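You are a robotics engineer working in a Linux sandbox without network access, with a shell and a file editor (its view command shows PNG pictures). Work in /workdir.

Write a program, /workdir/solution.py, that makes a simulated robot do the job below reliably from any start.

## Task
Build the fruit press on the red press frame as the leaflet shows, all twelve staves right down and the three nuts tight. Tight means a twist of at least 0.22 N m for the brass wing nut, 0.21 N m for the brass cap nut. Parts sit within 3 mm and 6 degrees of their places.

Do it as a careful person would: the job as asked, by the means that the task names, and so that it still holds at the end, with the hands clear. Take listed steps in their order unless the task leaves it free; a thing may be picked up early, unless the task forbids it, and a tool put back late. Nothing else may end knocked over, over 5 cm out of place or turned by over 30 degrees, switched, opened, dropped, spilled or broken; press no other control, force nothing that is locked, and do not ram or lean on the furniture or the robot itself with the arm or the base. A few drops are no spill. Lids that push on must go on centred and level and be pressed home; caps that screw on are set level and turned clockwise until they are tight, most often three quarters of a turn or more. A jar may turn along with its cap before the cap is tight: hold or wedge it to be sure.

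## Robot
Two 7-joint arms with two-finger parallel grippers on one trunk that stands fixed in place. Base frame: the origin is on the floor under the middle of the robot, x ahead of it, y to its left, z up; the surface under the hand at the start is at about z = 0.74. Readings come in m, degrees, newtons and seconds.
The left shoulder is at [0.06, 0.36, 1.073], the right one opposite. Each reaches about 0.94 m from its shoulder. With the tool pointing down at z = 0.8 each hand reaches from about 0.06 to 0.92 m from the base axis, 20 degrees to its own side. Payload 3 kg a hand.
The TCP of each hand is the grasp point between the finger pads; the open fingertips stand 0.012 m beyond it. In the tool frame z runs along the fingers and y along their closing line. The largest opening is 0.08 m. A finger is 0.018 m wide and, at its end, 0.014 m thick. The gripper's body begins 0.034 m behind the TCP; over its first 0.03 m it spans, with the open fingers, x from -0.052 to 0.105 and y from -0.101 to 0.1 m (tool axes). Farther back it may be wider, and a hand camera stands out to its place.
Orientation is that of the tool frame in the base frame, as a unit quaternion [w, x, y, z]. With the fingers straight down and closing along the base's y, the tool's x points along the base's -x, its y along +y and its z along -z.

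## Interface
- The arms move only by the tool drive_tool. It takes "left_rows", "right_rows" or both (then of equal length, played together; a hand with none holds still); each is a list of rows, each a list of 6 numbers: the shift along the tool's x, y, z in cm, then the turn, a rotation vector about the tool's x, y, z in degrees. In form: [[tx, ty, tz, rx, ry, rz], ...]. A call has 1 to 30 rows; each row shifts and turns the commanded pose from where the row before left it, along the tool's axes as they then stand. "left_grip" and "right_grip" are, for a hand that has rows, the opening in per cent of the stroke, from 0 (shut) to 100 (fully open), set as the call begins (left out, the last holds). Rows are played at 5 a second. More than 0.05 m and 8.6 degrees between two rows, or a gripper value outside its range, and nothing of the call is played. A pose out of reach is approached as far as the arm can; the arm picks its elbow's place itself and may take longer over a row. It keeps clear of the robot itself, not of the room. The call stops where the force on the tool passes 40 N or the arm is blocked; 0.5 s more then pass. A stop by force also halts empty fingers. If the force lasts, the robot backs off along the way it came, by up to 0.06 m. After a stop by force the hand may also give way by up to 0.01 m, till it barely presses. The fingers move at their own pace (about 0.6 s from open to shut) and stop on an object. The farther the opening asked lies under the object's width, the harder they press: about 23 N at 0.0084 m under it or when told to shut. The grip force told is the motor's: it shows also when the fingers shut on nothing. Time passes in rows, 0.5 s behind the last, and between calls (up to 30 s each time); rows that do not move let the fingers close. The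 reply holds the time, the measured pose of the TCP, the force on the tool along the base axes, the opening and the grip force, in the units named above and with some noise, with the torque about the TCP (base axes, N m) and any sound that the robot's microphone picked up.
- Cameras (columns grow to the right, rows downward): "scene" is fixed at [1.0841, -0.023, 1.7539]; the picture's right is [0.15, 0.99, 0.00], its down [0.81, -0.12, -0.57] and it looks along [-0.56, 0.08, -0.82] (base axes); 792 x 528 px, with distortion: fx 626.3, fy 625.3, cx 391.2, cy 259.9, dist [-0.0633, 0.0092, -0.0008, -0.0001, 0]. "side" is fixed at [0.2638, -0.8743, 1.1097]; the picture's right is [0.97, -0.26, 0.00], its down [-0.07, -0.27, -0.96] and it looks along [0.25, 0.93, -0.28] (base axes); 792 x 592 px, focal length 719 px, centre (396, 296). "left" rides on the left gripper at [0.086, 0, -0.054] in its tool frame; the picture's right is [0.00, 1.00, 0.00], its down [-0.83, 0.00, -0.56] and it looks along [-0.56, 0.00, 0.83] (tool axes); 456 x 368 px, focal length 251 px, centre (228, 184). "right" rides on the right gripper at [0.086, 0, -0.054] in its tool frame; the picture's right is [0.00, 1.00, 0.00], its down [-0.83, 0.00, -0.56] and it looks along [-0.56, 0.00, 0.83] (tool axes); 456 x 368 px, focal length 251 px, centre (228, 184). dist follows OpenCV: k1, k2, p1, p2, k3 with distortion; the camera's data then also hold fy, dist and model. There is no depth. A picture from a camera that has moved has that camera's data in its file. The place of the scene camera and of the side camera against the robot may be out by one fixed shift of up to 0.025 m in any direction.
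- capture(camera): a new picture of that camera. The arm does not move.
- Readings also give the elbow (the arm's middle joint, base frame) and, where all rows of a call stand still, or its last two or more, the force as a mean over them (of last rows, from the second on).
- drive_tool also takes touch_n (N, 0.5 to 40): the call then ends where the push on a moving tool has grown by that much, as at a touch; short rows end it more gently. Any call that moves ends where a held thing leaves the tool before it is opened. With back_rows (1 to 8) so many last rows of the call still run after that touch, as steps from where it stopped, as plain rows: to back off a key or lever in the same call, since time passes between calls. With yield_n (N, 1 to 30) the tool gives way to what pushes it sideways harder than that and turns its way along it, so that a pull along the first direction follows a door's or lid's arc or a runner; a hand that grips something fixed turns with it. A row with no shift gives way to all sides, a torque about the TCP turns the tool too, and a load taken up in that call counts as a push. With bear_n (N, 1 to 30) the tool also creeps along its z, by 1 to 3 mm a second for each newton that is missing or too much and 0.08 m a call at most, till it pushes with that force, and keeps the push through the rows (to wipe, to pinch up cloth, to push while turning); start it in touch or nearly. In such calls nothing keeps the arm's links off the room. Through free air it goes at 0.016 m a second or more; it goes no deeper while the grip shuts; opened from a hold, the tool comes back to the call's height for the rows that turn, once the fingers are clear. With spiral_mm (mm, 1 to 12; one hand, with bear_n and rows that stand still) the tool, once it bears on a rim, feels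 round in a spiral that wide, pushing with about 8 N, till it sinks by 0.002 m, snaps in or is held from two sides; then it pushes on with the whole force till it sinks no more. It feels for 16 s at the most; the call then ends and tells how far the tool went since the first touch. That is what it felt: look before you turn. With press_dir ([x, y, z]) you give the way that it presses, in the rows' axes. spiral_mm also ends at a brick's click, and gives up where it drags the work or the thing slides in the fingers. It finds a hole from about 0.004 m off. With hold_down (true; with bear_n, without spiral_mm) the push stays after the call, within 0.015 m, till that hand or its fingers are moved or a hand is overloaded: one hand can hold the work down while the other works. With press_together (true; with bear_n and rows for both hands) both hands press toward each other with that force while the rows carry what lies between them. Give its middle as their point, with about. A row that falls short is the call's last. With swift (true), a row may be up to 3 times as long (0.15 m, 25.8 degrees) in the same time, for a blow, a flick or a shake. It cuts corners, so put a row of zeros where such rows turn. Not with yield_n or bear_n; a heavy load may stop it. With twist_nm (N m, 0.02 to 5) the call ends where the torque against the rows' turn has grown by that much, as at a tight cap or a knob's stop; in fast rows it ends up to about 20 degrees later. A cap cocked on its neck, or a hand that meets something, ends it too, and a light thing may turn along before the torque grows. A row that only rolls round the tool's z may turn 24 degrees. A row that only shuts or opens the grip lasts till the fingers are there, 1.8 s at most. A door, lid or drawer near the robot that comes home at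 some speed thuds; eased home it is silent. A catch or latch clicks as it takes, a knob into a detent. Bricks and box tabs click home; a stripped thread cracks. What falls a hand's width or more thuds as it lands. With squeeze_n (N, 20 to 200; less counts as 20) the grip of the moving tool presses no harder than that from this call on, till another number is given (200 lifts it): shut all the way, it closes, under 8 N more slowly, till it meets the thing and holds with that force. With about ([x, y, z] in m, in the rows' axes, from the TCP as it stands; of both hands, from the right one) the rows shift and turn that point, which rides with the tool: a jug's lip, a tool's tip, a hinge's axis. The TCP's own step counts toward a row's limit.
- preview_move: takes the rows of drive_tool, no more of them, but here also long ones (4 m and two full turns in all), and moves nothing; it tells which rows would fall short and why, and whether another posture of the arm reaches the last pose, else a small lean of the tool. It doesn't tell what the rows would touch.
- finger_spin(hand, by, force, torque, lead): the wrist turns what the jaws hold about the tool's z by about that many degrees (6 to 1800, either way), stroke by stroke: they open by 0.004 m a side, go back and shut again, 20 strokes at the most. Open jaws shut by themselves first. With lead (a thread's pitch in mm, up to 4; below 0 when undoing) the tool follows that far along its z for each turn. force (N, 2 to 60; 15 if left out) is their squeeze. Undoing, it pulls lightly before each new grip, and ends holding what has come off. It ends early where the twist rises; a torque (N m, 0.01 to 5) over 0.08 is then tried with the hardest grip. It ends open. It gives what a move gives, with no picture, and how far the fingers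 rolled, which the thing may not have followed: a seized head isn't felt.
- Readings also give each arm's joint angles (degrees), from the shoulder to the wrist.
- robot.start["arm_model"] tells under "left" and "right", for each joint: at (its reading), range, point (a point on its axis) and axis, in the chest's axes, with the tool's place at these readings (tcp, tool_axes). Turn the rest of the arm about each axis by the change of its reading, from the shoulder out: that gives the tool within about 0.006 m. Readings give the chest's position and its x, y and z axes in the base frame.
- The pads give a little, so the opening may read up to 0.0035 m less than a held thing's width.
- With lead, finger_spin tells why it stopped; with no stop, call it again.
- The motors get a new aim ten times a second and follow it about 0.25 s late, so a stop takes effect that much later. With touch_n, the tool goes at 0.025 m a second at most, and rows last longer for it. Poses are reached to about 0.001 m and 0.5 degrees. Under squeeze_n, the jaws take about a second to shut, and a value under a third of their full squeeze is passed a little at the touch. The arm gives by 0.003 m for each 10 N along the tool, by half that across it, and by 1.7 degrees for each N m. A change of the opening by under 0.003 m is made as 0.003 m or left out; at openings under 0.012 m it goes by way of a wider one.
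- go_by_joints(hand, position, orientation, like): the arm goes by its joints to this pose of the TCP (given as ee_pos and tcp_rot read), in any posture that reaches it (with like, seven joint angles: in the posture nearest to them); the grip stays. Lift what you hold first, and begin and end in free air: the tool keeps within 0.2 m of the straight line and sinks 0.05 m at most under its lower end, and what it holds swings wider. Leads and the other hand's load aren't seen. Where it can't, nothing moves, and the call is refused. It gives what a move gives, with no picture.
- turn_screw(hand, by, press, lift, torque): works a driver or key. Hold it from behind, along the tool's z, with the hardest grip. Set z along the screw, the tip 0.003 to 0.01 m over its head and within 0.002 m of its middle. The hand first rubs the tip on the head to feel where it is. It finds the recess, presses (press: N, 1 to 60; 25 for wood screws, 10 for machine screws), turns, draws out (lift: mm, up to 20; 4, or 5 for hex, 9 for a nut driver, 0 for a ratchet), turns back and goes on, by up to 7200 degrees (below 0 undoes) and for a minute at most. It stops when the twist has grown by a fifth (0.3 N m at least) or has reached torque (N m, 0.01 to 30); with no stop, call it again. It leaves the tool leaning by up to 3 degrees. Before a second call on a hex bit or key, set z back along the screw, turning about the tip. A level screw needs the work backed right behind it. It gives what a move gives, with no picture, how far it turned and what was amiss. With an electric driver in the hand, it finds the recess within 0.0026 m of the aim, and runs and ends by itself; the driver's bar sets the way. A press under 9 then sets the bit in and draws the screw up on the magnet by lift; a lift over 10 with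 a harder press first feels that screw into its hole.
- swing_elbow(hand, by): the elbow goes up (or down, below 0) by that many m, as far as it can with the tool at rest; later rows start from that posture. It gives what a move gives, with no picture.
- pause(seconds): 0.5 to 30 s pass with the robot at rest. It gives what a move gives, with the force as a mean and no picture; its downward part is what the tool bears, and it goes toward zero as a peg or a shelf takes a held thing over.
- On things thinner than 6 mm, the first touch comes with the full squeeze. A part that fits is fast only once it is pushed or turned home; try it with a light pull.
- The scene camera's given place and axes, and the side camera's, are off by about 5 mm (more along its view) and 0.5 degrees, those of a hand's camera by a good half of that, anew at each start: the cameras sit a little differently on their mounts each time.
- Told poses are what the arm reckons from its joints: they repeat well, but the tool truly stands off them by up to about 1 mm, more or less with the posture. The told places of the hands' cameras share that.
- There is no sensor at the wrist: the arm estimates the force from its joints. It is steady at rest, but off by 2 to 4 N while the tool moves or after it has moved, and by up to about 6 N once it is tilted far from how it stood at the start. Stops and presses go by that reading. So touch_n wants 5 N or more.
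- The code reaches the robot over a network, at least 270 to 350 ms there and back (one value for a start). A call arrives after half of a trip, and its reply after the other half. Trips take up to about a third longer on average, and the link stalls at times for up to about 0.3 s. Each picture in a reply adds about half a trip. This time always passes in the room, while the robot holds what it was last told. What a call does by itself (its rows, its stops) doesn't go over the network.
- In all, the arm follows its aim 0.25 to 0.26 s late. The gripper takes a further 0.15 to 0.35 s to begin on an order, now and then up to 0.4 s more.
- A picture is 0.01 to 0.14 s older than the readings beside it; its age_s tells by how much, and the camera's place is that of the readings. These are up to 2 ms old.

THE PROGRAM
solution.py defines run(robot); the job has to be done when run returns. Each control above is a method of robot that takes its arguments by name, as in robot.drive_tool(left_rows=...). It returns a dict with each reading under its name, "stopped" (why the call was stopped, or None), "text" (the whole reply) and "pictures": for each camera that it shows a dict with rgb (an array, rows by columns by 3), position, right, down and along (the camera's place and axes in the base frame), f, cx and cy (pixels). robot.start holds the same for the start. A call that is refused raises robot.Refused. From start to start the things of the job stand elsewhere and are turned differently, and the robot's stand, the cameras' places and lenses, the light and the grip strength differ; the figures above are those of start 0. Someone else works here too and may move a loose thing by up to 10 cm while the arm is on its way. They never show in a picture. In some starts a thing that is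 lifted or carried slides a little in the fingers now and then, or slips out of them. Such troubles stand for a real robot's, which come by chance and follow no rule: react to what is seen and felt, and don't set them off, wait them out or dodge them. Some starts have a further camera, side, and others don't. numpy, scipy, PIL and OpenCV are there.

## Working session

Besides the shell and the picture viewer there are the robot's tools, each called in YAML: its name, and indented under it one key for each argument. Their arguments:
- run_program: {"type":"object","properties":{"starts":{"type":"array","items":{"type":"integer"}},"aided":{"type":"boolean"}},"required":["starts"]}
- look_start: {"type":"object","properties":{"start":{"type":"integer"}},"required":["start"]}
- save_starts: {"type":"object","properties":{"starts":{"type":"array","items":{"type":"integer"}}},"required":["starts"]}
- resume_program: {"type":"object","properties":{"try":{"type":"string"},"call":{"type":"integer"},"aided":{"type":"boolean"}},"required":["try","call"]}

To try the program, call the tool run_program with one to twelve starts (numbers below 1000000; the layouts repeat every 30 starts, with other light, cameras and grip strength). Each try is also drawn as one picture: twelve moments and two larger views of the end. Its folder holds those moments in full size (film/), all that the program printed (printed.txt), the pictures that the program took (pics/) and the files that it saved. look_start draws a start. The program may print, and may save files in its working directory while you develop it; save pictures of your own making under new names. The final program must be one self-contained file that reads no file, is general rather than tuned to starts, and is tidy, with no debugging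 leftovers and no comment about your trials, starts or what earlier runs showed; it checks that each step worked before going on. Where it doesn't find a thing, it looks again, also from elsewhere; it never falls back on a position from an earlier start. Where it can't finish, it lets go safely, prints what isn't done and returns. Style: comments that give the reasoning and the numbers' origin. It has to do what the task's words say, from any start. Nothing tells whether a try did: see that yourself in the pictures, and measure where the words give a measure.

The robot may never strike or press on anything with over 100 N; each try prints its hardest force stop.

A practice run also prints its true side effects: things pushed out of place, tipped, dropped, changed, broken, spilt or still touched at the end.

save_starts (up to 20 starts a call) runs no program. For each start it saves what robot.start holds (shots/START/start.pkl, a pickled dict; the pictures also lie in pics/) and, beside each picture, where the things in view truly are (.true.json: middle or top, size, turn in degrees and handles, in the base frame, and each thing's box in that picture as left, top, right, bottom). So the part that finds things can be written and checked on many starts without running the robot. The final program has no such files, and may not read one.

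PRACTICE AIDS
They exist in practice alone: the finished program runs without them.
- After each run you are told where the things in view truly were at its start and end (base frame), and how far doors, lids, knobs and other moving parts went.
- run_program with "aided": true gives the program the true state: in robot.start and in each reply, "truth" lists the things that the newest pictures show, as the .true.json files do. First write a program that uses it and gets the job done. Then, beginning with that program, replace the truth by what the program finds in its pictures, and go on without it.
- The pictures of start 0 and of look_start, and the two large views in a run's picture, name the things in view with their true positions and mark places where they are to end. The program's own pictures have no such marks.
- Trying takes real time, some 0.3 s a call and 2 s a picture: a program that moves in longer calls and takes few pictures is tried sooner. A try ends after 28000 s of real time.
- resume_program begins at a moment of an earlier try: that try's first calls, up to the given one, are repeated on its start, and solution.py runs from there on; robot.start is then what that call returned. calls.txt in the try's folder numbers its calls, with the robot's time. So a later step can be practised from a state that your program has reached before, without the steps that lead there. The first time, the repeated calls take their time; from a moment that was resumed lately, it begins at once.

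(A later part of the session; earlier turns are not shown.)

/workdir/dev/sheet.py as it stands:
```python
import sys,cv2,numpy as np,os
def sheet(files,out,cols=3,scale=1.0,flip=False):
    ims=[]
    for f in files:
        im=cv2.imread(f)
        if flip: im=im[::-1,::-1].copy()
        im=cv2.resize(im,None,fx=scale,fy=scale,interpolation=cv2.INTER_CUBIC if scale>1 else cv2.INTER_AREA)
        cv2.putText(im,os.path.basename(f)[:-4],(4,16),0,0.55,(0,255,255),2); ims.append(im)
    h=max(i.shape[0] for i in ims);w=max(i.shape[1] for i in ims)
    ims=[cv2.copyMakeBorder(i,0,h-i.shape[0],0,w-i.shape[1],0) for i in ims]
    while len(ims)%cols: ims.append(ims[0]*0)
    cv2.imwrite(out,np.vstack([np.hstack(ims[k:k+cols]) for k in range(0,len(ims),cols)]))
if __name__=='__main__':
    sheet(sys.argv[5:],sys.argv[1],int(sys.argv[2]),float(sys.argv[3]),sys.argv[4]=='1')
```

```bash
cd /workdir && ls && wc -l src/*.py solution.py && cat /tmp/sheet.py && python3 /tmp/sheet.py 039_start116 690 734
```

```text
__pycache__
dev
pics
runs
shots
solution.py
src
start0
v
   240 src/a_geometry.py
   346 src/b_models.py
   521 src/c_vision.py
   240 src/d_arm.py
   311 src/e_bench.py
   224 src/f_grips.py
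   475 src/g_hands.py
   215 src/h_press.py
  2538 solution.py
  5110 total
import sys,glob,cv2,numpy as np
run=sys.argv[1];a,b=int(sys.argv[2]),int(sys.argv[3]);cols=int(sys.argv[4]) if len(sys.argv)>4 else 4
fs=sorted([(int(f.split('/')[-1].split('_')[0]),f) for f in glob.glob(f'/workdir/runs/{run}/pics/*.png')]);fs=[(n,f) for n,f in fs if a<=n<=b]
ims=[]
for n,f in fs:
    im=cv2.imread(f);cv2.putText(im,f.split('/')[-1],(3,16),0,.6,(0,255,255),2);ims.append(im)
while len(ims)%cols: ims.append(ims[0]*0)
cv2.imwrite('/tmp/o.png',np.vstack([np.hstack(ims[k:k+cols]) for k in range(0,len(ims),cols)]))
```

View /tmp/o.png

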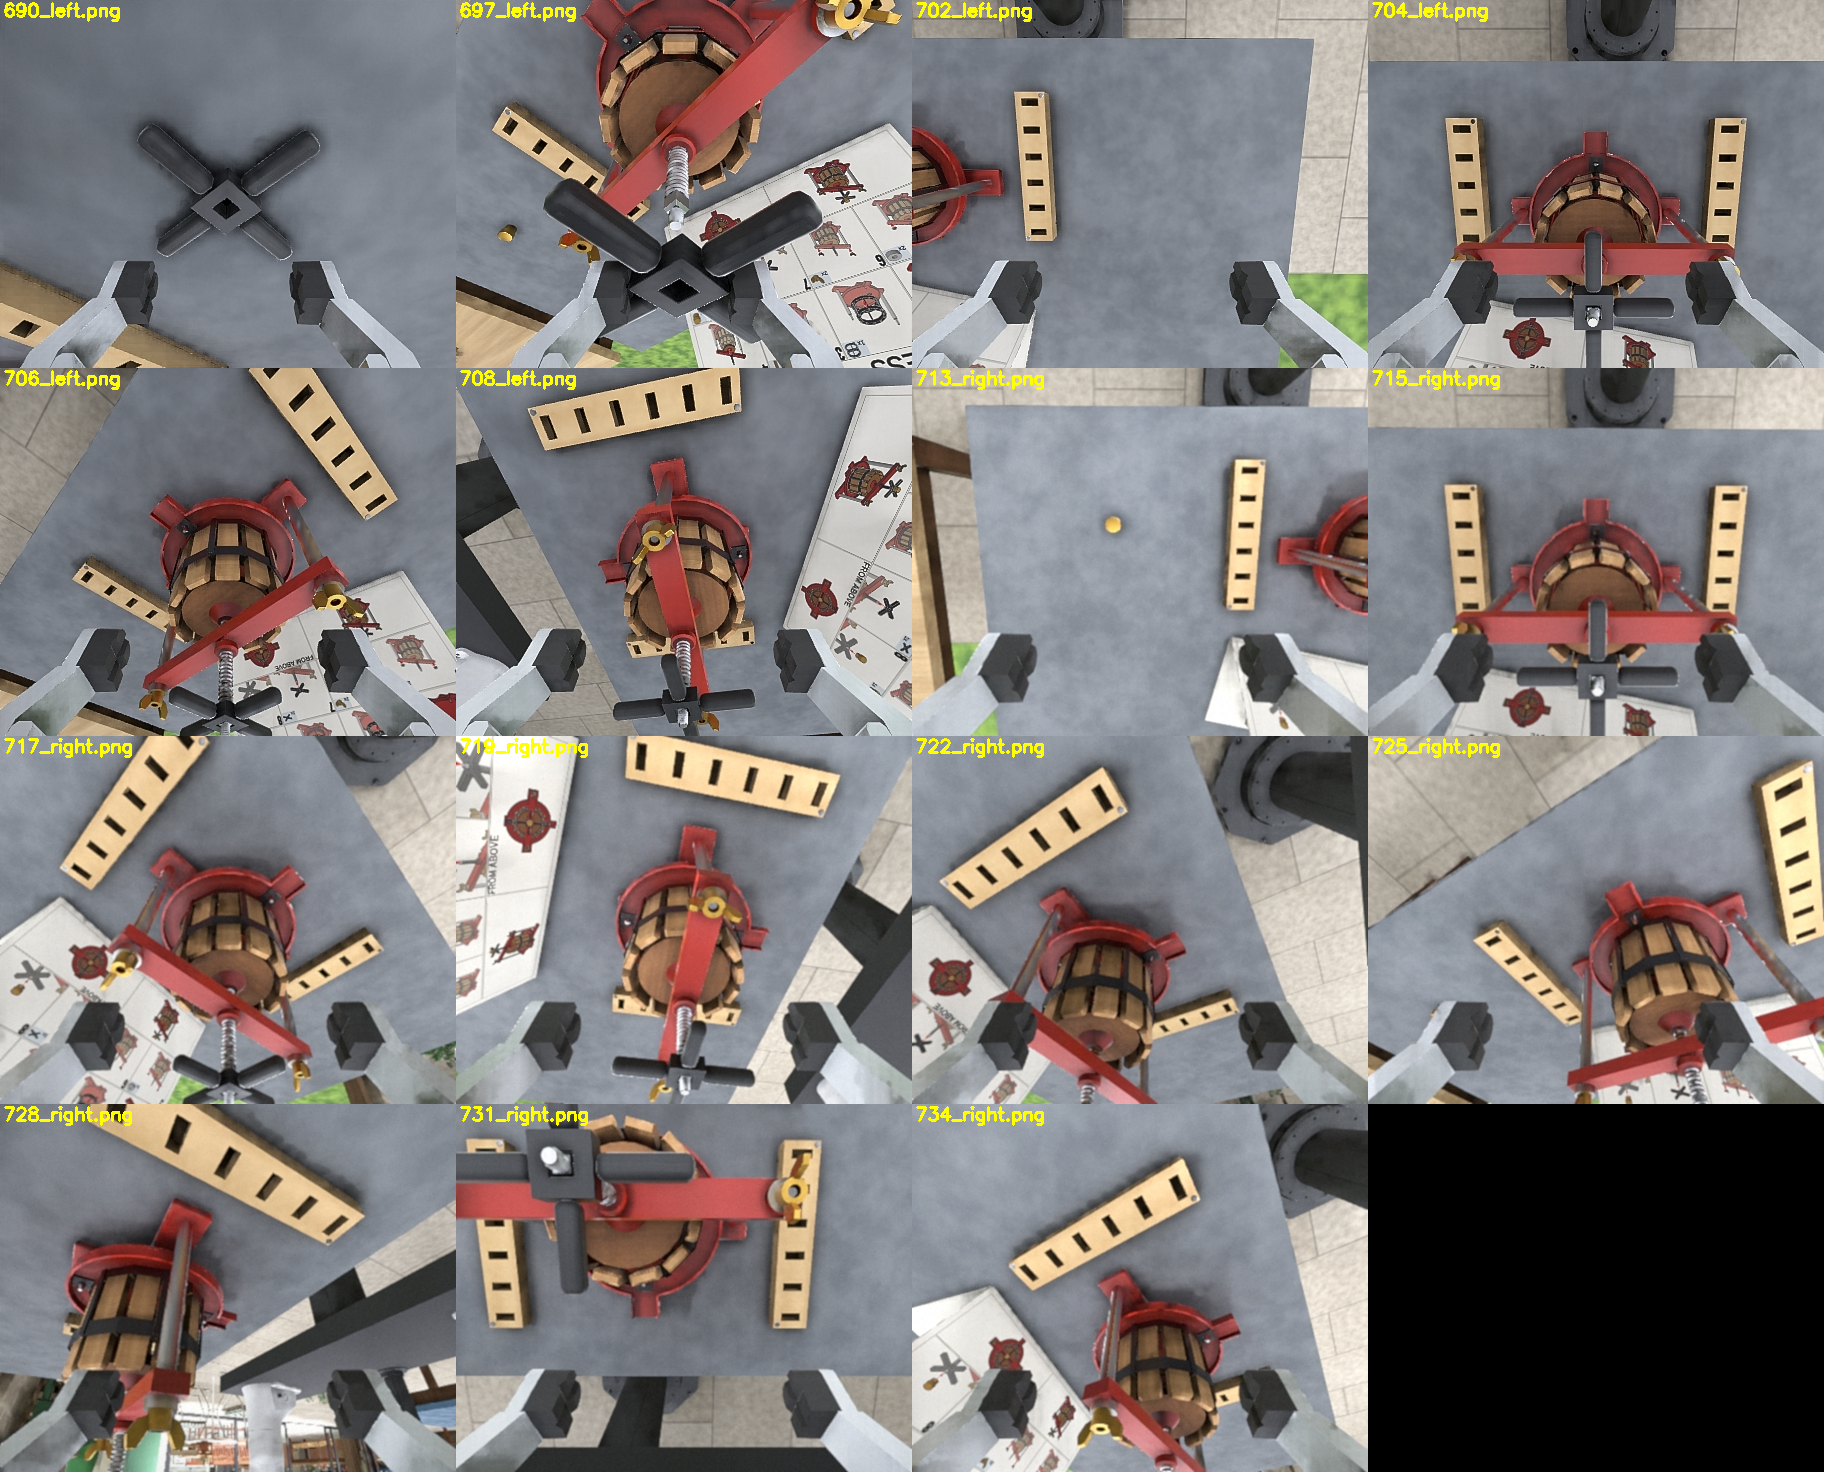

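```bash
cd /workdir && cat src/e_bench.py src/g_hands.py
```

```text
# --------------------------------------------------------------------------
# The bench: what stands where, and how a hand gets about among it.
# --------------------------------------------------------------------------

TABLE = 0.74
# The turn after which a part is the same, and the parts that are the same either way up.
SYMMETRY = {"cage": 180, "stave": 180, "head": 180, "collar": 0.01, "wing nut": 180, "handle": 90, "cap nut": 36}
REVERSIBLE = ("stave", "collar", "handle")
# Large parts first: once known, they can't be taken for small ones.
LOOSE_PARTS = ("head", "cage", "handle", "cap nut", "wing nut", "wing nut", "collar", "collar")


class Bench:
    def __init__(self, robot):
        self.robot = robot
        self.arms = [Arm(robot, "left"), Arm(robot, "right")]
        self.things = [Thing("pedestal", arm.shoulder, "fixed") for arm in self.arms]
        self.frame = None
        self.table = TABLE
        self.active = None

    def others(self, *left_out):
        """The things whose places are known, but for these."""
        return [thing for thing in self.things if thing not in left_out and thing.state != "lost"]

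    def obstacles(self, arm):
        """What a hand has to keep off on its way. A lost part may be stuck fast in its seat."""
        seats = [Thing(thing.kind, thing.seat) for thing in self.things if thing.state == "lost" and thing.seat is not None]
        return [*self.others(arm.load), *seats, arm.berth]

    def all_of(self, kind, state=None):
        return [thing for thing in self.things if thing.kind == kind and state in (None, thing.state)]

    def arm_at(self, place):
        """The arm on whose side a place lies."""
        return self.arms[int(place[1] < 0)]

    # ---- getting about

    def route(self, arm, goal, gap):
        """Poses up and across to over goal, or None. The way across is the lowest
        one that stays 15 mm off everything, which covers the arm's lag. A long
        way also clears the tallest loose part, wherever that may stand by now."""
        target = arm.natural(goal)
        if target is None:
            return None
        things, step = self.obstacles(arm), 0.03 if arm.load else 0.042
        lowest = min(arm.pose[2, 3], goal[2, 3])
        if norm((place_of(goal) - place_of(arm.pose))[:2]) > 0.12:
            hanging = arm.pose[2, 3] - arm.balls(arm.pose, arm.joints, gap)[0][:, 2].min()
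            lowest = max(lowest, self.table + SPINDLE_TOP * MM + 0.015 + hanging)
        for height in lowest + np.arange(0.0, 0.4, 0.02):
            up, over = (lifted(pose, max(0.0, height - pose[2, 3])) for pose in (arm.pose, goal))
            start = joints = arm.solve(up, arm.joints, 12)
            for pose in between(up, over, 0.1, 20.0):
                joints = arm.solve(pose, joints, 8)
            if joints is None:
                continue
            # Of the ways round, take the one that the wrist's last joint has room for.
            turns, joints = round(arm.roll_sign * (target[6] - joints[6]) / 360), start
            for pose in between(up, over, 0.02, 8.0, turns):
                joints = arm.solve(pose, joints)
                if arm.slack(joints) < 0 or clearance(*arm.balls(pose, joints, gap), things, 0.015) < 0.015:
                    break
            else:
                # A row at rest at the corner keeps the lagging arm from cutting it.
                rise = between(arm.pose, up, step) + [up] if height > arm.pose[2, 3] + MM else []
                return rise + between(up, over, step, 8.0, turns)
        return None

    def travel(self, arm, goal, opening=None, swivel=0.0):
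        """Takes a hand through free air to goal; the other one makes room first."""
        if self.active is not arm:
            self.park(self.arms[arm is self.arms[0]])
            self.active = arm
        self.fly(arm, goal, opening, swivel)

    def fly(self, arm, goal, opening=None, swivel=0.0):
        def leg(poses):
            if not arm.follow(poses, opening):
                raise Trouble(f"the {arm.side} hand was stopped on its way: {arm.stopped}")
            miss = inv(poses[-1]) @ arm.pose
            if norm(place_of(miss)) > 0.008 or norm(rotvec_of(miss)) > 3.0:
                raise Trouble(f"the {arm.side} hand fell short of its goal")

        across = self.route(arm, goal, max(arm.gap, opening or 0.0))
        if across is None:
            raise Trouble(f"the {arm.side} hand has no free way")
        leg(across)
        arm.place_elbow(goal, swivel)
        if arm.pose[2, 3] > goal[2, 3] + 2 * MM:
            leg(between(arm.pose, goal, 0.022))

    def park(self, arm):
        rest = hand_pose((0.42, arm.sign * 0.58, self.table + 0.41))
        if norm(place_of(rest) - place_of(arm.pose)) > 0.02:
            self.fly(arm, rest)

    # ---- looking

    def look_at(self, arm, target, distance, yaw, pitch):
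        """A picture with target in its middle, or None if the hand can't get there from above."""
        pose = arm.viewpoint(target, distance, yaw, pitch)
        joints, things = arm.natural(pose), self.obstacles(arm)
        for rise in np.arange(0.0, max(0.01, self.table + 0.33 - pose[2, 3]), 0.03):
            joints = arm.solve(lifted(pose, rise), joints)
            if joints is None:
                return None
            points, radii = arm.balls(lifted(pose, rise), joints, STROKE)
            if min(clearance(points, radii, things), (points[:, 2] - radii).min() - self.table) < 0.02:
                return None
        if self.route(arm, pose, STROKE) is None:
            return None
        self.travel(arm, pose, STROKE)
        return arm.look()

    def look_closely(self, thing):
        """Up to four pictures of a thing, from different sides where little hides it."""
        distance, others, points = 0.2 + 2 * thing.radius, self.others(thing), thing.skin
        near, stances, views = self.arm_at(thing.middle), [], []
        for arm, yaw, pitch, further in itertools.product(self.arms, range(-180, 180, 30), (-25, 0, 20), (0, 0.1)):
            eye = place_of(arm.viewpoint(thing.middle, distance + further, yaw, pitch) @ arm.mount)
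            hidden = np.any([other.shape.hides(apply(inv(other.pose), points), apply(inv(other.pose), eye))
                             for other in others], axis=0)
            stances.append((hidden.mean() + 0.4 * (arm is not near) + 2 * further + abs(yaw + 45) / 900 + abs(pitch) / 200,
                            unit(eye - thing.middle), (arm, thing.middle, distance + further, yaw, pitch)))
        sides = []
        for price, side, stance in sorted(stances, key=lambda item: item[0]):
            if len(views) < 4 and price < 1.1 and all(side @ other < 0.8 for other in sides):
                view = self.look_at(*stance)
                views, sides = views + [view] * bool(view), sides + [side] * bool(view)
        return views

    def look_round(self, arm):
        """Pictures of the arm's own side of the table, then of the frame from round
        about: seen from several sides, it shows how the camera sits on the hand."""
        views = [self.look_at(arm, apply(self.frame.pose, (x, arm.sign * y, 0.02)), *stance)
                 for x, y, *stance in ((0, 0.4, 0.45, 0, -25), (-0.05, 0, 0.42, 0, -25),
                                       (0, 0, 0.42, -45, 0), (0, 0, 0.42, -100, -5))]
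        return [view for view in views if view]

    def survey(self):
        """Finds the frame, calibrates both hand cameras on it and finds all parts."""
        self.things, self.frame, views = self.all_of("pedestal"), None, []
        for arm in self.arms:
            views += [self.first_look(arm), *self.look_round(arm)]
        self.calibrate(views)
        middle = place_of(self.frame.pose)
        for leaflet in find("leaflet", views, self.others(), middle + 0.3 * X, 0.25, 1):
            if leaflet.convincing:
                self.things.append(Thing("leaflet", leaflet.pose, "fixed"))
        for kind in LOOSE_PARTS:
            found = find(kind, views, self.others(), middle, 0.75, 1 if kind in ("head", "cage") else 3)
            say('survey', kind, [(np.round((thing.middle - middle)[:2] / MM), round(float(thing.rating), 2)) for thing in found], found and found[0].upright)  #DEV
            self.things.append(Thing(kind, self.frame.pose, "lost"))
            if found and found[0].convincing:
                self.adopt(self.things[-1], found[0])
        for thing in self.things:
            if thing.state == "lost":
                self.search(thing, views)

    def first_look(self, arm):
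        for y in (0.1, -0.1, 0.3):
            view = self.look_at(arm, np.array([0.5, arm.sign * y, TABLE]), 0.52, 0, -25)
            if view is None or calibrate_on_pads(view) < 0.55:
                continue
            if self.frame is None:
                found = find("frame", [view], self.things, np.array([0.55, 0, TABLE]), 0.45, 1)
                if not found or found[0].edges < 0.55:
                    continue
                self.add_frame(found[0].pose, view)
            return view
        raise Trouble("the press frame was not found")

    def add_frame(self, pose, view):
        """The frame looks much the same from behind; the racks, which stand nearer
        to its spout's end, tell its front."""
        def racks(frame):
            return [Thing("rack", frame @ at_mm(RACK_X, side * RACK_Y), "fixed") for side in (1, -1)]

        def rating(frame):
            return sum(sighting("rack", rack.pose, [view], [Thing("frame", frame)]).rating for rack in racks(frame))

        self.frame = Thing("frame", max(pose, pose @ turn(Z * 180), key=rating), "fixed")
        say('front', round(rating(self.frame.pose), 2), round(rating(self.frame.pose @ turn(Z * 180)), 2), round(yaw_of(self.frame.pose)))  #DEV
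        self.things.append(self.frame)
        for rack in racks(self.frame.pose):
            self.things += [rack, *(Thing("stave", rack.pose @ at_mm((k - 2.5) * RACK_PITCH, 0, RACK_FLOOR))
                                    for k in range(6))]

    def calibrate(self, views):
        """One fit of both mounts and of the frame with its racks. Each picture may
        also be off by itself, as the told poses are."""
        rig = [thing for thing in self.things if thing.kind in ("frame", "rack", "stave")]
        for reaches in ((5, 3), (3, 2, 1.5)):
            mounts, frame = [arm.mount for arm in self.arms], self.frame.pose

            def mount(x, view):
                k = self.arms.index(view.arm)
                return mounts[k] @ nudge(x[6 * k:6 * k + 6])

            def move(x):
                return frame @ nudge([*x[12:15], 0, 0, x[15]]) @ inv(frame)

            def seen(x, k, thing):
                camera = at_mm(*x[16 + 3 * k:19 + 3 * k]) @ views[k].tool @ mount(x, views[k])
                return inv(camera) @ move(x) @ thing.pose

            sights = [(view, thing.shape, functools.partial(seen, k=k, thing=thing), view.blockers(self.others(thing)))
                      for k, view in enumerate(views) for thing in rig if thing.kind != "stave"]
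            sights += [(view, pad_shape(view.gap), lambda x, view=view: inv(mount(x, view)), [])
                       for view in {view.arm: view for view in views[::-1]}.values()]
            fit = Fit(sights, [2, 2, 2, 0.5, 0.5, 0.5] * 2 + [5, 5, 3, 1] + [0.4] * 3 * len(views), reaches)
            for view in {view.arm: view for view in views}.values():
                view.arm.mount = mount(fit.x, view)
            for thing in rig:
                thing.pose = move(fit.x) @ thing.pose
        self.table = self.frame.pose[2, 3]
        say('calibrated', place_of(self.frame.pose) / MM, round(yaw_of(self.frame.pose), 2), round(fit.match, 2), len(views))  #DEV
        if fit.match < 0.55:
            raise Trouble("the cameras could not be calibrated on the frame")

    def adopt(self, thing, seen):
        """Takes a sighting's pose for a thing's. Of the poses that look the
        same, it keeps the one that is right way up and nearest the old one."""
        upend = thing.kind in REVERSIBLE and seen.pose[:3, 2] @ (Z + 0.3 * thing.pose[:3, 2]) < 0
        pose = seen.upended() if upend else seen.pose
        yaw = yaw_of(inv(thing.pose) @ pose)
        thing.pose, thing.state = pose @ turn(Z * (wrap(yaw, SYMMETRY[thing.kind]) - yaw)), "loose"
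        if thing.on_its_side:       # the fingers level its wings as they shut
            thing.pose = thing.levelled()

    def spot(self, thing, views, reach):
        """Updates a loose thing's pose if the pictures show it where it was, or on
        the table within reach of that; tells whether they do."""
        others = self.others(thing)
        seen = [recognise(thing, views, others)]
        # A poor match may be only a part of the thing, or a nut that lies otherwise.
        if reach and (seen[0].rating < 0.65 or thing.kind == "wing nut"):
            seen += find(thing.kind, views, others, np.array([*thing.middle[:2], self.table]), reach, 2)
        best = max(seen, key=lambda candidate: (candidate.convincing, candidate.rating))
        say('spot', thing.kind, [f'{c.edges:.2f}/{c.colour:.2f}' for c in seen], mmdeg(inv(thing.pose) @ best.pose))  #DEV
        if best.convincing:
            self.adopt(thing, best)
        return best.convincing

    def guess(self, kind, views, others, place, reach):
        """The best sighting of a part within reach of a place. One that rests on the
        table in a usual way is preferred, as the fit then had less freedom."""
        place = np.array([*place[:2], self.table])
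        anyhow = locate(kind, views, [*others, Thing("surround", self.frame.pose)], place, reach)
        return max([anyhow, *find(kind, views, others, place, reach, 2)],
                   key=lambda seen: seen.rating - 0.03 * (seen is anyhow))

    def search(self, thing, views=()):
        """Finds a thing that is not where it was, however it lies: in the pictures at
        hand, round its last place, all over the table, then low in under the tray."""
        thing.state, last, middle = "lost", np.array([*thing.middle[:2], self.table]), place_of(self.frame.pose)
        if views and self.follow_up(thing, views, middle, 0.8):
            return
        high, low = ((0.42, 0, -25), (0.45, -50, 0), (0.42, -110, -15)), ((0.38, 0, 25), (0.38, -60, 25), (0.38, -120, 25))
        rounds = [(last, high)] + [(middle + (x, y, 0), high) for y in (0.15, 0.5, -0.15, -0.5) for x in (-0.12, 0.18)]
        rounds += [(middle + (0, y, 0), low) for y in (0.02, -0.02) if thing.kind not in ("cage", "head")]
        for place, stances in rounds:
            arm = self.arms[int(place[1] < middle[1])] if stances is low else self.arm_at(place)
            views = [view for stance in stances if (view := self.look_at(arm, place, *stance))]
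            if views and self.follow_up(thing, views, place, 0.35):
                return
        raise Stuck(f"the {thing.kind} was not found")
< truncated lines 272-515 >
...replace(hold, pose=turn(Z * about) @ hold.pose) for about in range(0, 360, 90)]
            for first, arm, grip in self.reaches(rake, grips, self.others(rake)):
                picks.setdefault((arm, id(hold)), (first, arm, grip, hold.pose))
        pushes = [(price - 40 * gain, pose, way) for gain, way in self.ways_to_room(thing)
                  for price, pose in rakings(thing, way, self.table)]
        for price, pose, way in sorted(pushes, key=lambda push: push[0]):
            if best and price > best[0].total:
                break
            placed, out = Thing("handle", pose), -0.08 * pose[:3, 0]
            if (clearance(placed.skin, 0.0, things) > 2 * MM and self.passes(placed, things, way)
                    and self.passes(placed, things, out, 0.2 * Z)):
                for first, arm, grip, hold in picks.values():
                    total = price + first + self.price(arm, pose @ hold, grip.width, things, out / HOVER, way)
                    if total < (best[0].total if best else np.inf):
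                        best = Plan(arm, grip, pose @ hold @ inv(grip.pose), first, total), out, way
        return best

    # ---- taking

    def take(self, thing):
        """Gets a part into a hand, held so that it can go to its seat; gives the plan. A part
        that lies badly is first set out; one that can't be gripped is first dragged, or else raked."""
        part = PARTS[thing.kind]
        goals = [(thing.seat @ turn(Z * yaw), 0.0) for yaw in range(0, 360, part.period)]
        for _ in range(12):
            plan = self.plan(thing, part.grips, lambda grip: goals)
            if plan and plan.first < (DEAR if thing.kind in SMALL or not thing.upright else 3 * DEAR):
                detour = None
            else:
                detour = self.plan_setting_out(thing)
            if plan and not (detour and detour.first + 0.3 < plan.first):
                if self.pick(thing, plan):
                    return plan
            elif not (detour and detour.first < 3.5 * DEAR) and (slide := self.plan_dragging(thing)):
                self.drag(thing, slide)
            elif detour:
                self.set_out(thing, detour)
            elif not self.rake_out(thing):
                raise Stuck(f"no hand can take the {thing.kind} to its seat")
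        raise Trouble(f"the {thing.kind} could not be got ready")

    def approach(self, thing, plan):
        """Looks from close by, then brings the fingers to the thing; False if it is not
        where the plan had it, so that a new plan is needed."""
        arm, grip = plan.arm, plan.grip
        planned = thing.pose @ grip.pose
        self.trying = [planned]
        say('pick' if grip.opening else 'drag', thing.kind, arm.side, f'{plan.first:.2f}/{plan.total:.2f} rough {grip.rough} slant {grip.slant} lean {180 - tilt_of(planned):.0f} yaw {yaw_of(planned @ FINGERS_DOWN):.0f} -> {yaw_of(plan.goal @ grip.pose @ FINGERS_DOWN):.0f} tilt {tilt_of(thing.pose):.0f} -> {tilt_of(plan.goal):.0f}', f'swivel {grip.swivel}' * bool(grip.swivel), '' if grip.out is None else grip.out / MM)  #DEV
        self.travel(arm, shift(*grip.back(planned) * HOVER) @ planned, grip.opening, grip.swivel)
        view = arm.look()
        if view.share(thing, self.others(thing)) > 0.3 and not self.spot(thing, [view], 0.15):
            self.missed += self.trying
            self.search(thing)
            return False
        tool = thing.pose @ grip.pose
        moved, back, things = inv(planned) @ tool, grip.back(tool), self.others(thing)
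        if (norm(place_of(moved)) > 0.006 or norm(rotvec_of(moved)) > 8
                or self.price(arm, tool, grip.opening, things, back, grip.out, grip.swivel) > plan.first + DEAR):
            return False
        # The arm has the last word on its posture. The links' balls are some 5 mm too large.
        joints = arm.solve(tool, arm.joints, 12)
        if joints is None or clearance(*arm.balls(tool, joints, grip.opening), things) < -0.005:
            say('posture', arm.joints)  #DEV
            self.missed += self.trying
            return False
        if arm.follow(between(arm.pose, shift(*back * 0.03) @ tool, 0.01, 4.0), rest=1):
            arm.follow(between(arm.pose, tool, 0.005), touch_n=TOUCH)
        if norm(place_of(inv(arm.pose) @ tool)) > 0.002:
            say('missed', place_of(inv(arm.pose) @ tool) / MM, arm.force, arm.stopped)  #DEV
            arm.slide(back * HOVER, 0.012)
            raise Trouble(f"the fingers met something on their way to the {thing.kind}")
        return True

    def pick(self, thing, plan):
        """Grips a thing and lifts it; False if a new plan is needed."""
        if not self.approach(thing, plan):
            return False
        arm, grip = plan.arm, plan.grip
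        miss, back = place_of(inv(arm.pose) @ thing.pose @ grip.pose), grip.back(arm.pose)
        arm.set_grip(0.0)
        say('grasp', miss / MM, 'gap', arm.gap, f'of {grip.width:.4f}', arm.force, arm.reply[arm.side + '_grasp_force'])  #DEV
        if arm.stopped or not grip.fits(arm.gap):      # a stop by force halts even empty fingers
            arm.set_grip(grip.opening)
            arm.slide(back * HOVER, 0.012)
            raise Trouble(f"the {thing.kind} could not be gripped")
        # The shutting fingers have centred the part between them.
        arm.load, arm.hold, arm.held_gap = thing, shift(miss[0], 0, miss[2]) @ inv(grip.pose), arm.gap
        thing.home = thing.pose
        if grip.out is not None:
            arm.slide(grip.out, 0.006, rest=1)
        else:
            arm.slide(back * (HOVER if grip.slant else 0.03), 0.012, rest=0)
        return True

    def drag(self, thing, plan):
        """The pads have more friction on a part than the table has, if not by much: it may lag."""
        if not self.approach(thing, plan):
            return
        arm = plan.arm
        bearing = {"bear_n": 10, "press_dir": (-arm.pose[2, :3]).tolist()}
        arm.drive([STILL] * 5, **bearing)
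        arm.slide(plan.grip.out, 0.005, rest=1, **bearing)
        say('dragged', (place_of(arm.pose) - place_of(plan.goal @ plan.grip.pose)) / MM, arm.force, arm.stopped)  #DEV
        arm.slide(HOVER * Z, 0.012)
        self.missed += self.trying
        thing.pose = plan.goal
        if not self.spot(thing, [arm.look()], 0.1):
            self.search(thing)

    def rake_out(self, thing):
        """Pushes a part out from where no finger gets to, if the cross handle is still free
        for that, and lays the handle back; tells whether there was a way."""
        rake = self.all_of("handle")[0]
        raking = thing.kind in (*SMALL, "stave") and rake.state == "loose" and rake.upright and self.plan_raking(thing, rake)
        if not raking:
            return False
        plan, out, way = raking
        say('rake', thing.kind, (thing.middle - place_of(self.frame.pose)) / MM, 'way', way / MM, 'out', out / MM)  #DEV
        if self.pick(rake, plan):
            arm, tool = plan.arm, plan.goal @ plan.grip.pose
            self.travel(arm, shift(*out + HOVER * Z) @ tool)
            arm.look()  #DEV
            passed = [arm.pose]
            for goal in (shift(*out) @ tool, tool, shift(*way) @ tool):
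                if not arm.follow(between(arm.pose, goal, 0.005), touch_n=TOUCH):
                    break
                passed.append(goal)
                arm.look()  #DEV
            say('raked', len(passed), arm.force, arm.gap, arm.stopped)  #DEV
            for goal in passed[::-1]:
                arm.follow(between(arm.pose, goal, 0.012))
            self.set_down(arm, rake.home)
            self.missed.append(tool)
            rake.pose, thing.pose = rake.home, shift(*way) @ thing.pose
            self.search(thing)
        return True

    def check_hold(self, arm, view):
        """Measures how the load sits in the fingers, and tells how far that has
        changed. It can slide along the pads and turn between them, but hardly
        move in other ways."""
        thing, camera, fingers = arm.load, inv(arm.mount), view.blockers([])

        def fitted(hold):
            fit = Fit([(view, thing.shape, lambda x: camera @ nudge(x) @ hold, fingers)],
                      (2.0, 0.7, 1.0, 1.5, 3.0, 2.0), (4, 3, 2, 1.5))
            return fit.match, nudge(fit.x) @ hold

        match, hold = fitted(arm.hold)
        first = match  #DEV
        offsets, tried = lattice(0.012, 0, 0.015, step=0.7 * MM), []
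        for pitch in sorted({*range(-30, 31, 3), *range(-9, 10)}):
            turned = turn(Y * pitch) @ hold
            total, count = view.scan(thing.shape, camera @ turned, offsets @ camera[:3, :3].T, fingers)
            tried.append((total.max() / (count + 10), shift(*offsets[total.argmax()]) @ turned))
        slid = max((fitted(start) for _, start in sorted(tried, key=lambda item: -item[0])[:4]), key=lambda item: item[0])
        if slid[0] > match + 0.05:
            match, hold = slid
        change = hold @ inv(arm.hold)
        say('hold', thing.kind, mmdeg(change), f'match {first:.2f} {match:.2f} gap {arm.gap}')  #DEV
        arm.hold, thing.pose = hold, arm.pose @ hold
        return norm(place_of(change)) + norm(rotvec_of(change)) * MM

    # ---- putting down

    def release(self, arm, clearance_each_side=0.006, back=Z):
        arm.load = None
        arm.set_grip(min(STROKE, arm.gap + 2 * clearance_each_side))
        arm.slide(HOVER * back, 0.015)

    def set_down(self, arm, goal, back=Z):
        """Lets the load go at a pose on the table or in a rack."""
        thing, tool = arm.load, goal @ inv(arm.hold)
        things, near = self.others(thing), lifted(tool, 0.02)
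        swivel = min(SWIVELS, key=lambda roll: abs(roll) / 20 + self.price(arm, tool, arm.gap, things, swivel=roll))
        self.travel(arm, lifted(tool, HOVER), swivel=swivel)
        arm.follow(between(arm.pose, near, 0.01) + between(near, lifted(tool, 0.5 * MM), 0.004), touch_n=TOUCH)
        say('set down', mmdeg(inv(tool) @ arm.pose)[:3], arm.force, arm.stopped)  #DEV
        if arm.pose[2, 3] - tool[2, 3] > 0.012:
            raise Trouble(f"something is in the way of the {thing.kind}")
        self.release(arm, 0.009, back)

    def set_out(self, thing, plan):
        """Takes a part to its bare place. There a look shows how it sits in the fingers by now."""
        if not self.pick(thing, plan):
            return
        arm, grip = plan.arm, plan.grip
        spot = plan.goal @ inv(landing(thing.kind, inv(grip.pose))[1])
        self.travel(arm, lifted(plan.goal @ grip.pose, HOVER))
        self.check_hold(arm, arm.look())
        left, pose = landing(thing.kind, arm.hold)
        say('landing', round(left, 2), f'tilt {tilt_of(pose):.0f} lean {180 - tilt_of(pose @ inv(arm.hold)):.0f}')  #DEV
        self.set_down(arm, spot @ pose, grip.back(spot @ pose @ inv(arm.hold)))
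        thing.moves += 1
        self.adopt(thing, thing)
        if left < 0.8:
            thing.pose = flat(*thing.pose[:2, 3], self.table, yaw_of(thing.pose))
        if not self.spot(thing, [arm.look()], 0.08):
            self.search(thing)

    # ---- fitting in

    def aim(self, view, thing):
        """Where the thing's seat is in the picture that also shows the thing: the
        errors of camera and arm are then the same for both, and drop out."""
        guide = {"cage": self.frame, "head": self.frame, "stave": self.all_of("cage")[0]}.get(thing.kind)
        hiding = self.others(guide)
        if guide is None:
            guide = Thing("stud", lifted(thing.seat, PARTS[thing.kind].entry * MM))
            hiding = [other for other in hiding if other.kind not in ("frame", "head")]
        fit = Fit([(view, guide.shape, lambda x: inv(view.camera) @ at_mm(*x) @ guide.pose, view.blockers(hiding))],
                  (1.5, 1.5, 0.4))
        say('aim', fit.x, round(fit.match, 2), fit.count)  #DEV
        return at_mm(*fit.x[:2]) if fit.match > 0.4 and fit.count > 15 else np.eye(4)

    def lower(self, arm, goal):
        """Lowers the load till it bears on something; tells how far over goal that is.
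        A stop comes 0.25 s late, so it goes slowly where it may meet something, and it
        aims 10 mm too deep, since the arm gives before it feels the touch."""
        height, entry, rows = (arm.load.pose[2, 3] - goal[2, 3]) / MM, PARTS[arm.load.kind].entry, []
        while height > -10:
            step = 5.0 if 8 < height < entry - 4 else 1.8
            rows.append([*(arm.pose[2, :3] * -step / 10), 0, 0, 0])
            height -= step
        arm.drive(rows + [STILL], touch_n=TOUCH)
        say('lowered', mmdeg(inv(goal) @ arm.load.pose), arm.force, arm.stopped)  #DEV
        return arm.load.pose[2, 3] - goal[2, 3]

    def fit_in(self, arm, goal, proud=0.0):
        """Brings the load over goal and lowers it till it stands proud of that by
        no more than given. Gives the goal as the arm has found it."""
        thing = arm.load
        entry = PARTS[thing.kind].entry * MM
        # From 25 mm over the entry the camera sees in under the load. A stave waits
        # 15 mm further out, where its foot shows against the tray, not against wood.
        aside = 0.015 * unit((place_of(goal) - place_of(self.frame.pose))[:2]) if thing.kind == "stave" else (0, 0)
        for tries in range(5):
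            self.travel(arm, shift(*aside, entry + 0.025) @ goal @ inv(arm.hold))
            view = arm.look()
            if self.check_hold(arm, view) > 0.008:
                continue
            found = self.aim(view, thing) @ goal
            tool = found @ inv(arm.hold)
            arm.follow(between(arm.pose, lifted(tool, entry + 0.02), 0.008, 2.0)
                       + between(lifted(tool, entry + 0.02), lifted(tool, entry + 0.005), 0.008))
            short = self.lower(arm, lifted(found, proud))
            if short > 0.0025 and tries:
                arm.drive([STILL] * 3, bear_n=8, spiral_mm=3)
                say('spiral', mmdeg(inv(found) @ thing.pose), arm.stopped)  #DEV
                short = self.lower(arm, lifted(found, proud))
            # It may seem too deep if it has been pushed up between the fingers.
            if -0.008 < short < 0.0025:
                return found
            arm.slide((found[2, 3] + entry + 0.025 - thing.pose[2, 3]) * Z, 0.008)
        raise Trouble(f"the {thing.kind} does not go into its place")

    def let_go(self):
        """After trouble: a loose load goes back where it came from, or failing that
        straight down, and the hand rises clear."""
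        arm = self.active
        if arm is None:
            return
        if arm.load and arm.load.state == "loose":
            thing = arm.load
            try:
                self.set_down(arm, thing.home)
                thing.pose = thing.home
            except Trouble:
                if arm.load:
                    arm.slide((self.table - thing.skin[:, 2].min()) * Z, 0.005, touch_n=TOUCH)
                    thing.state = "lost"
        self.release(arm)
```

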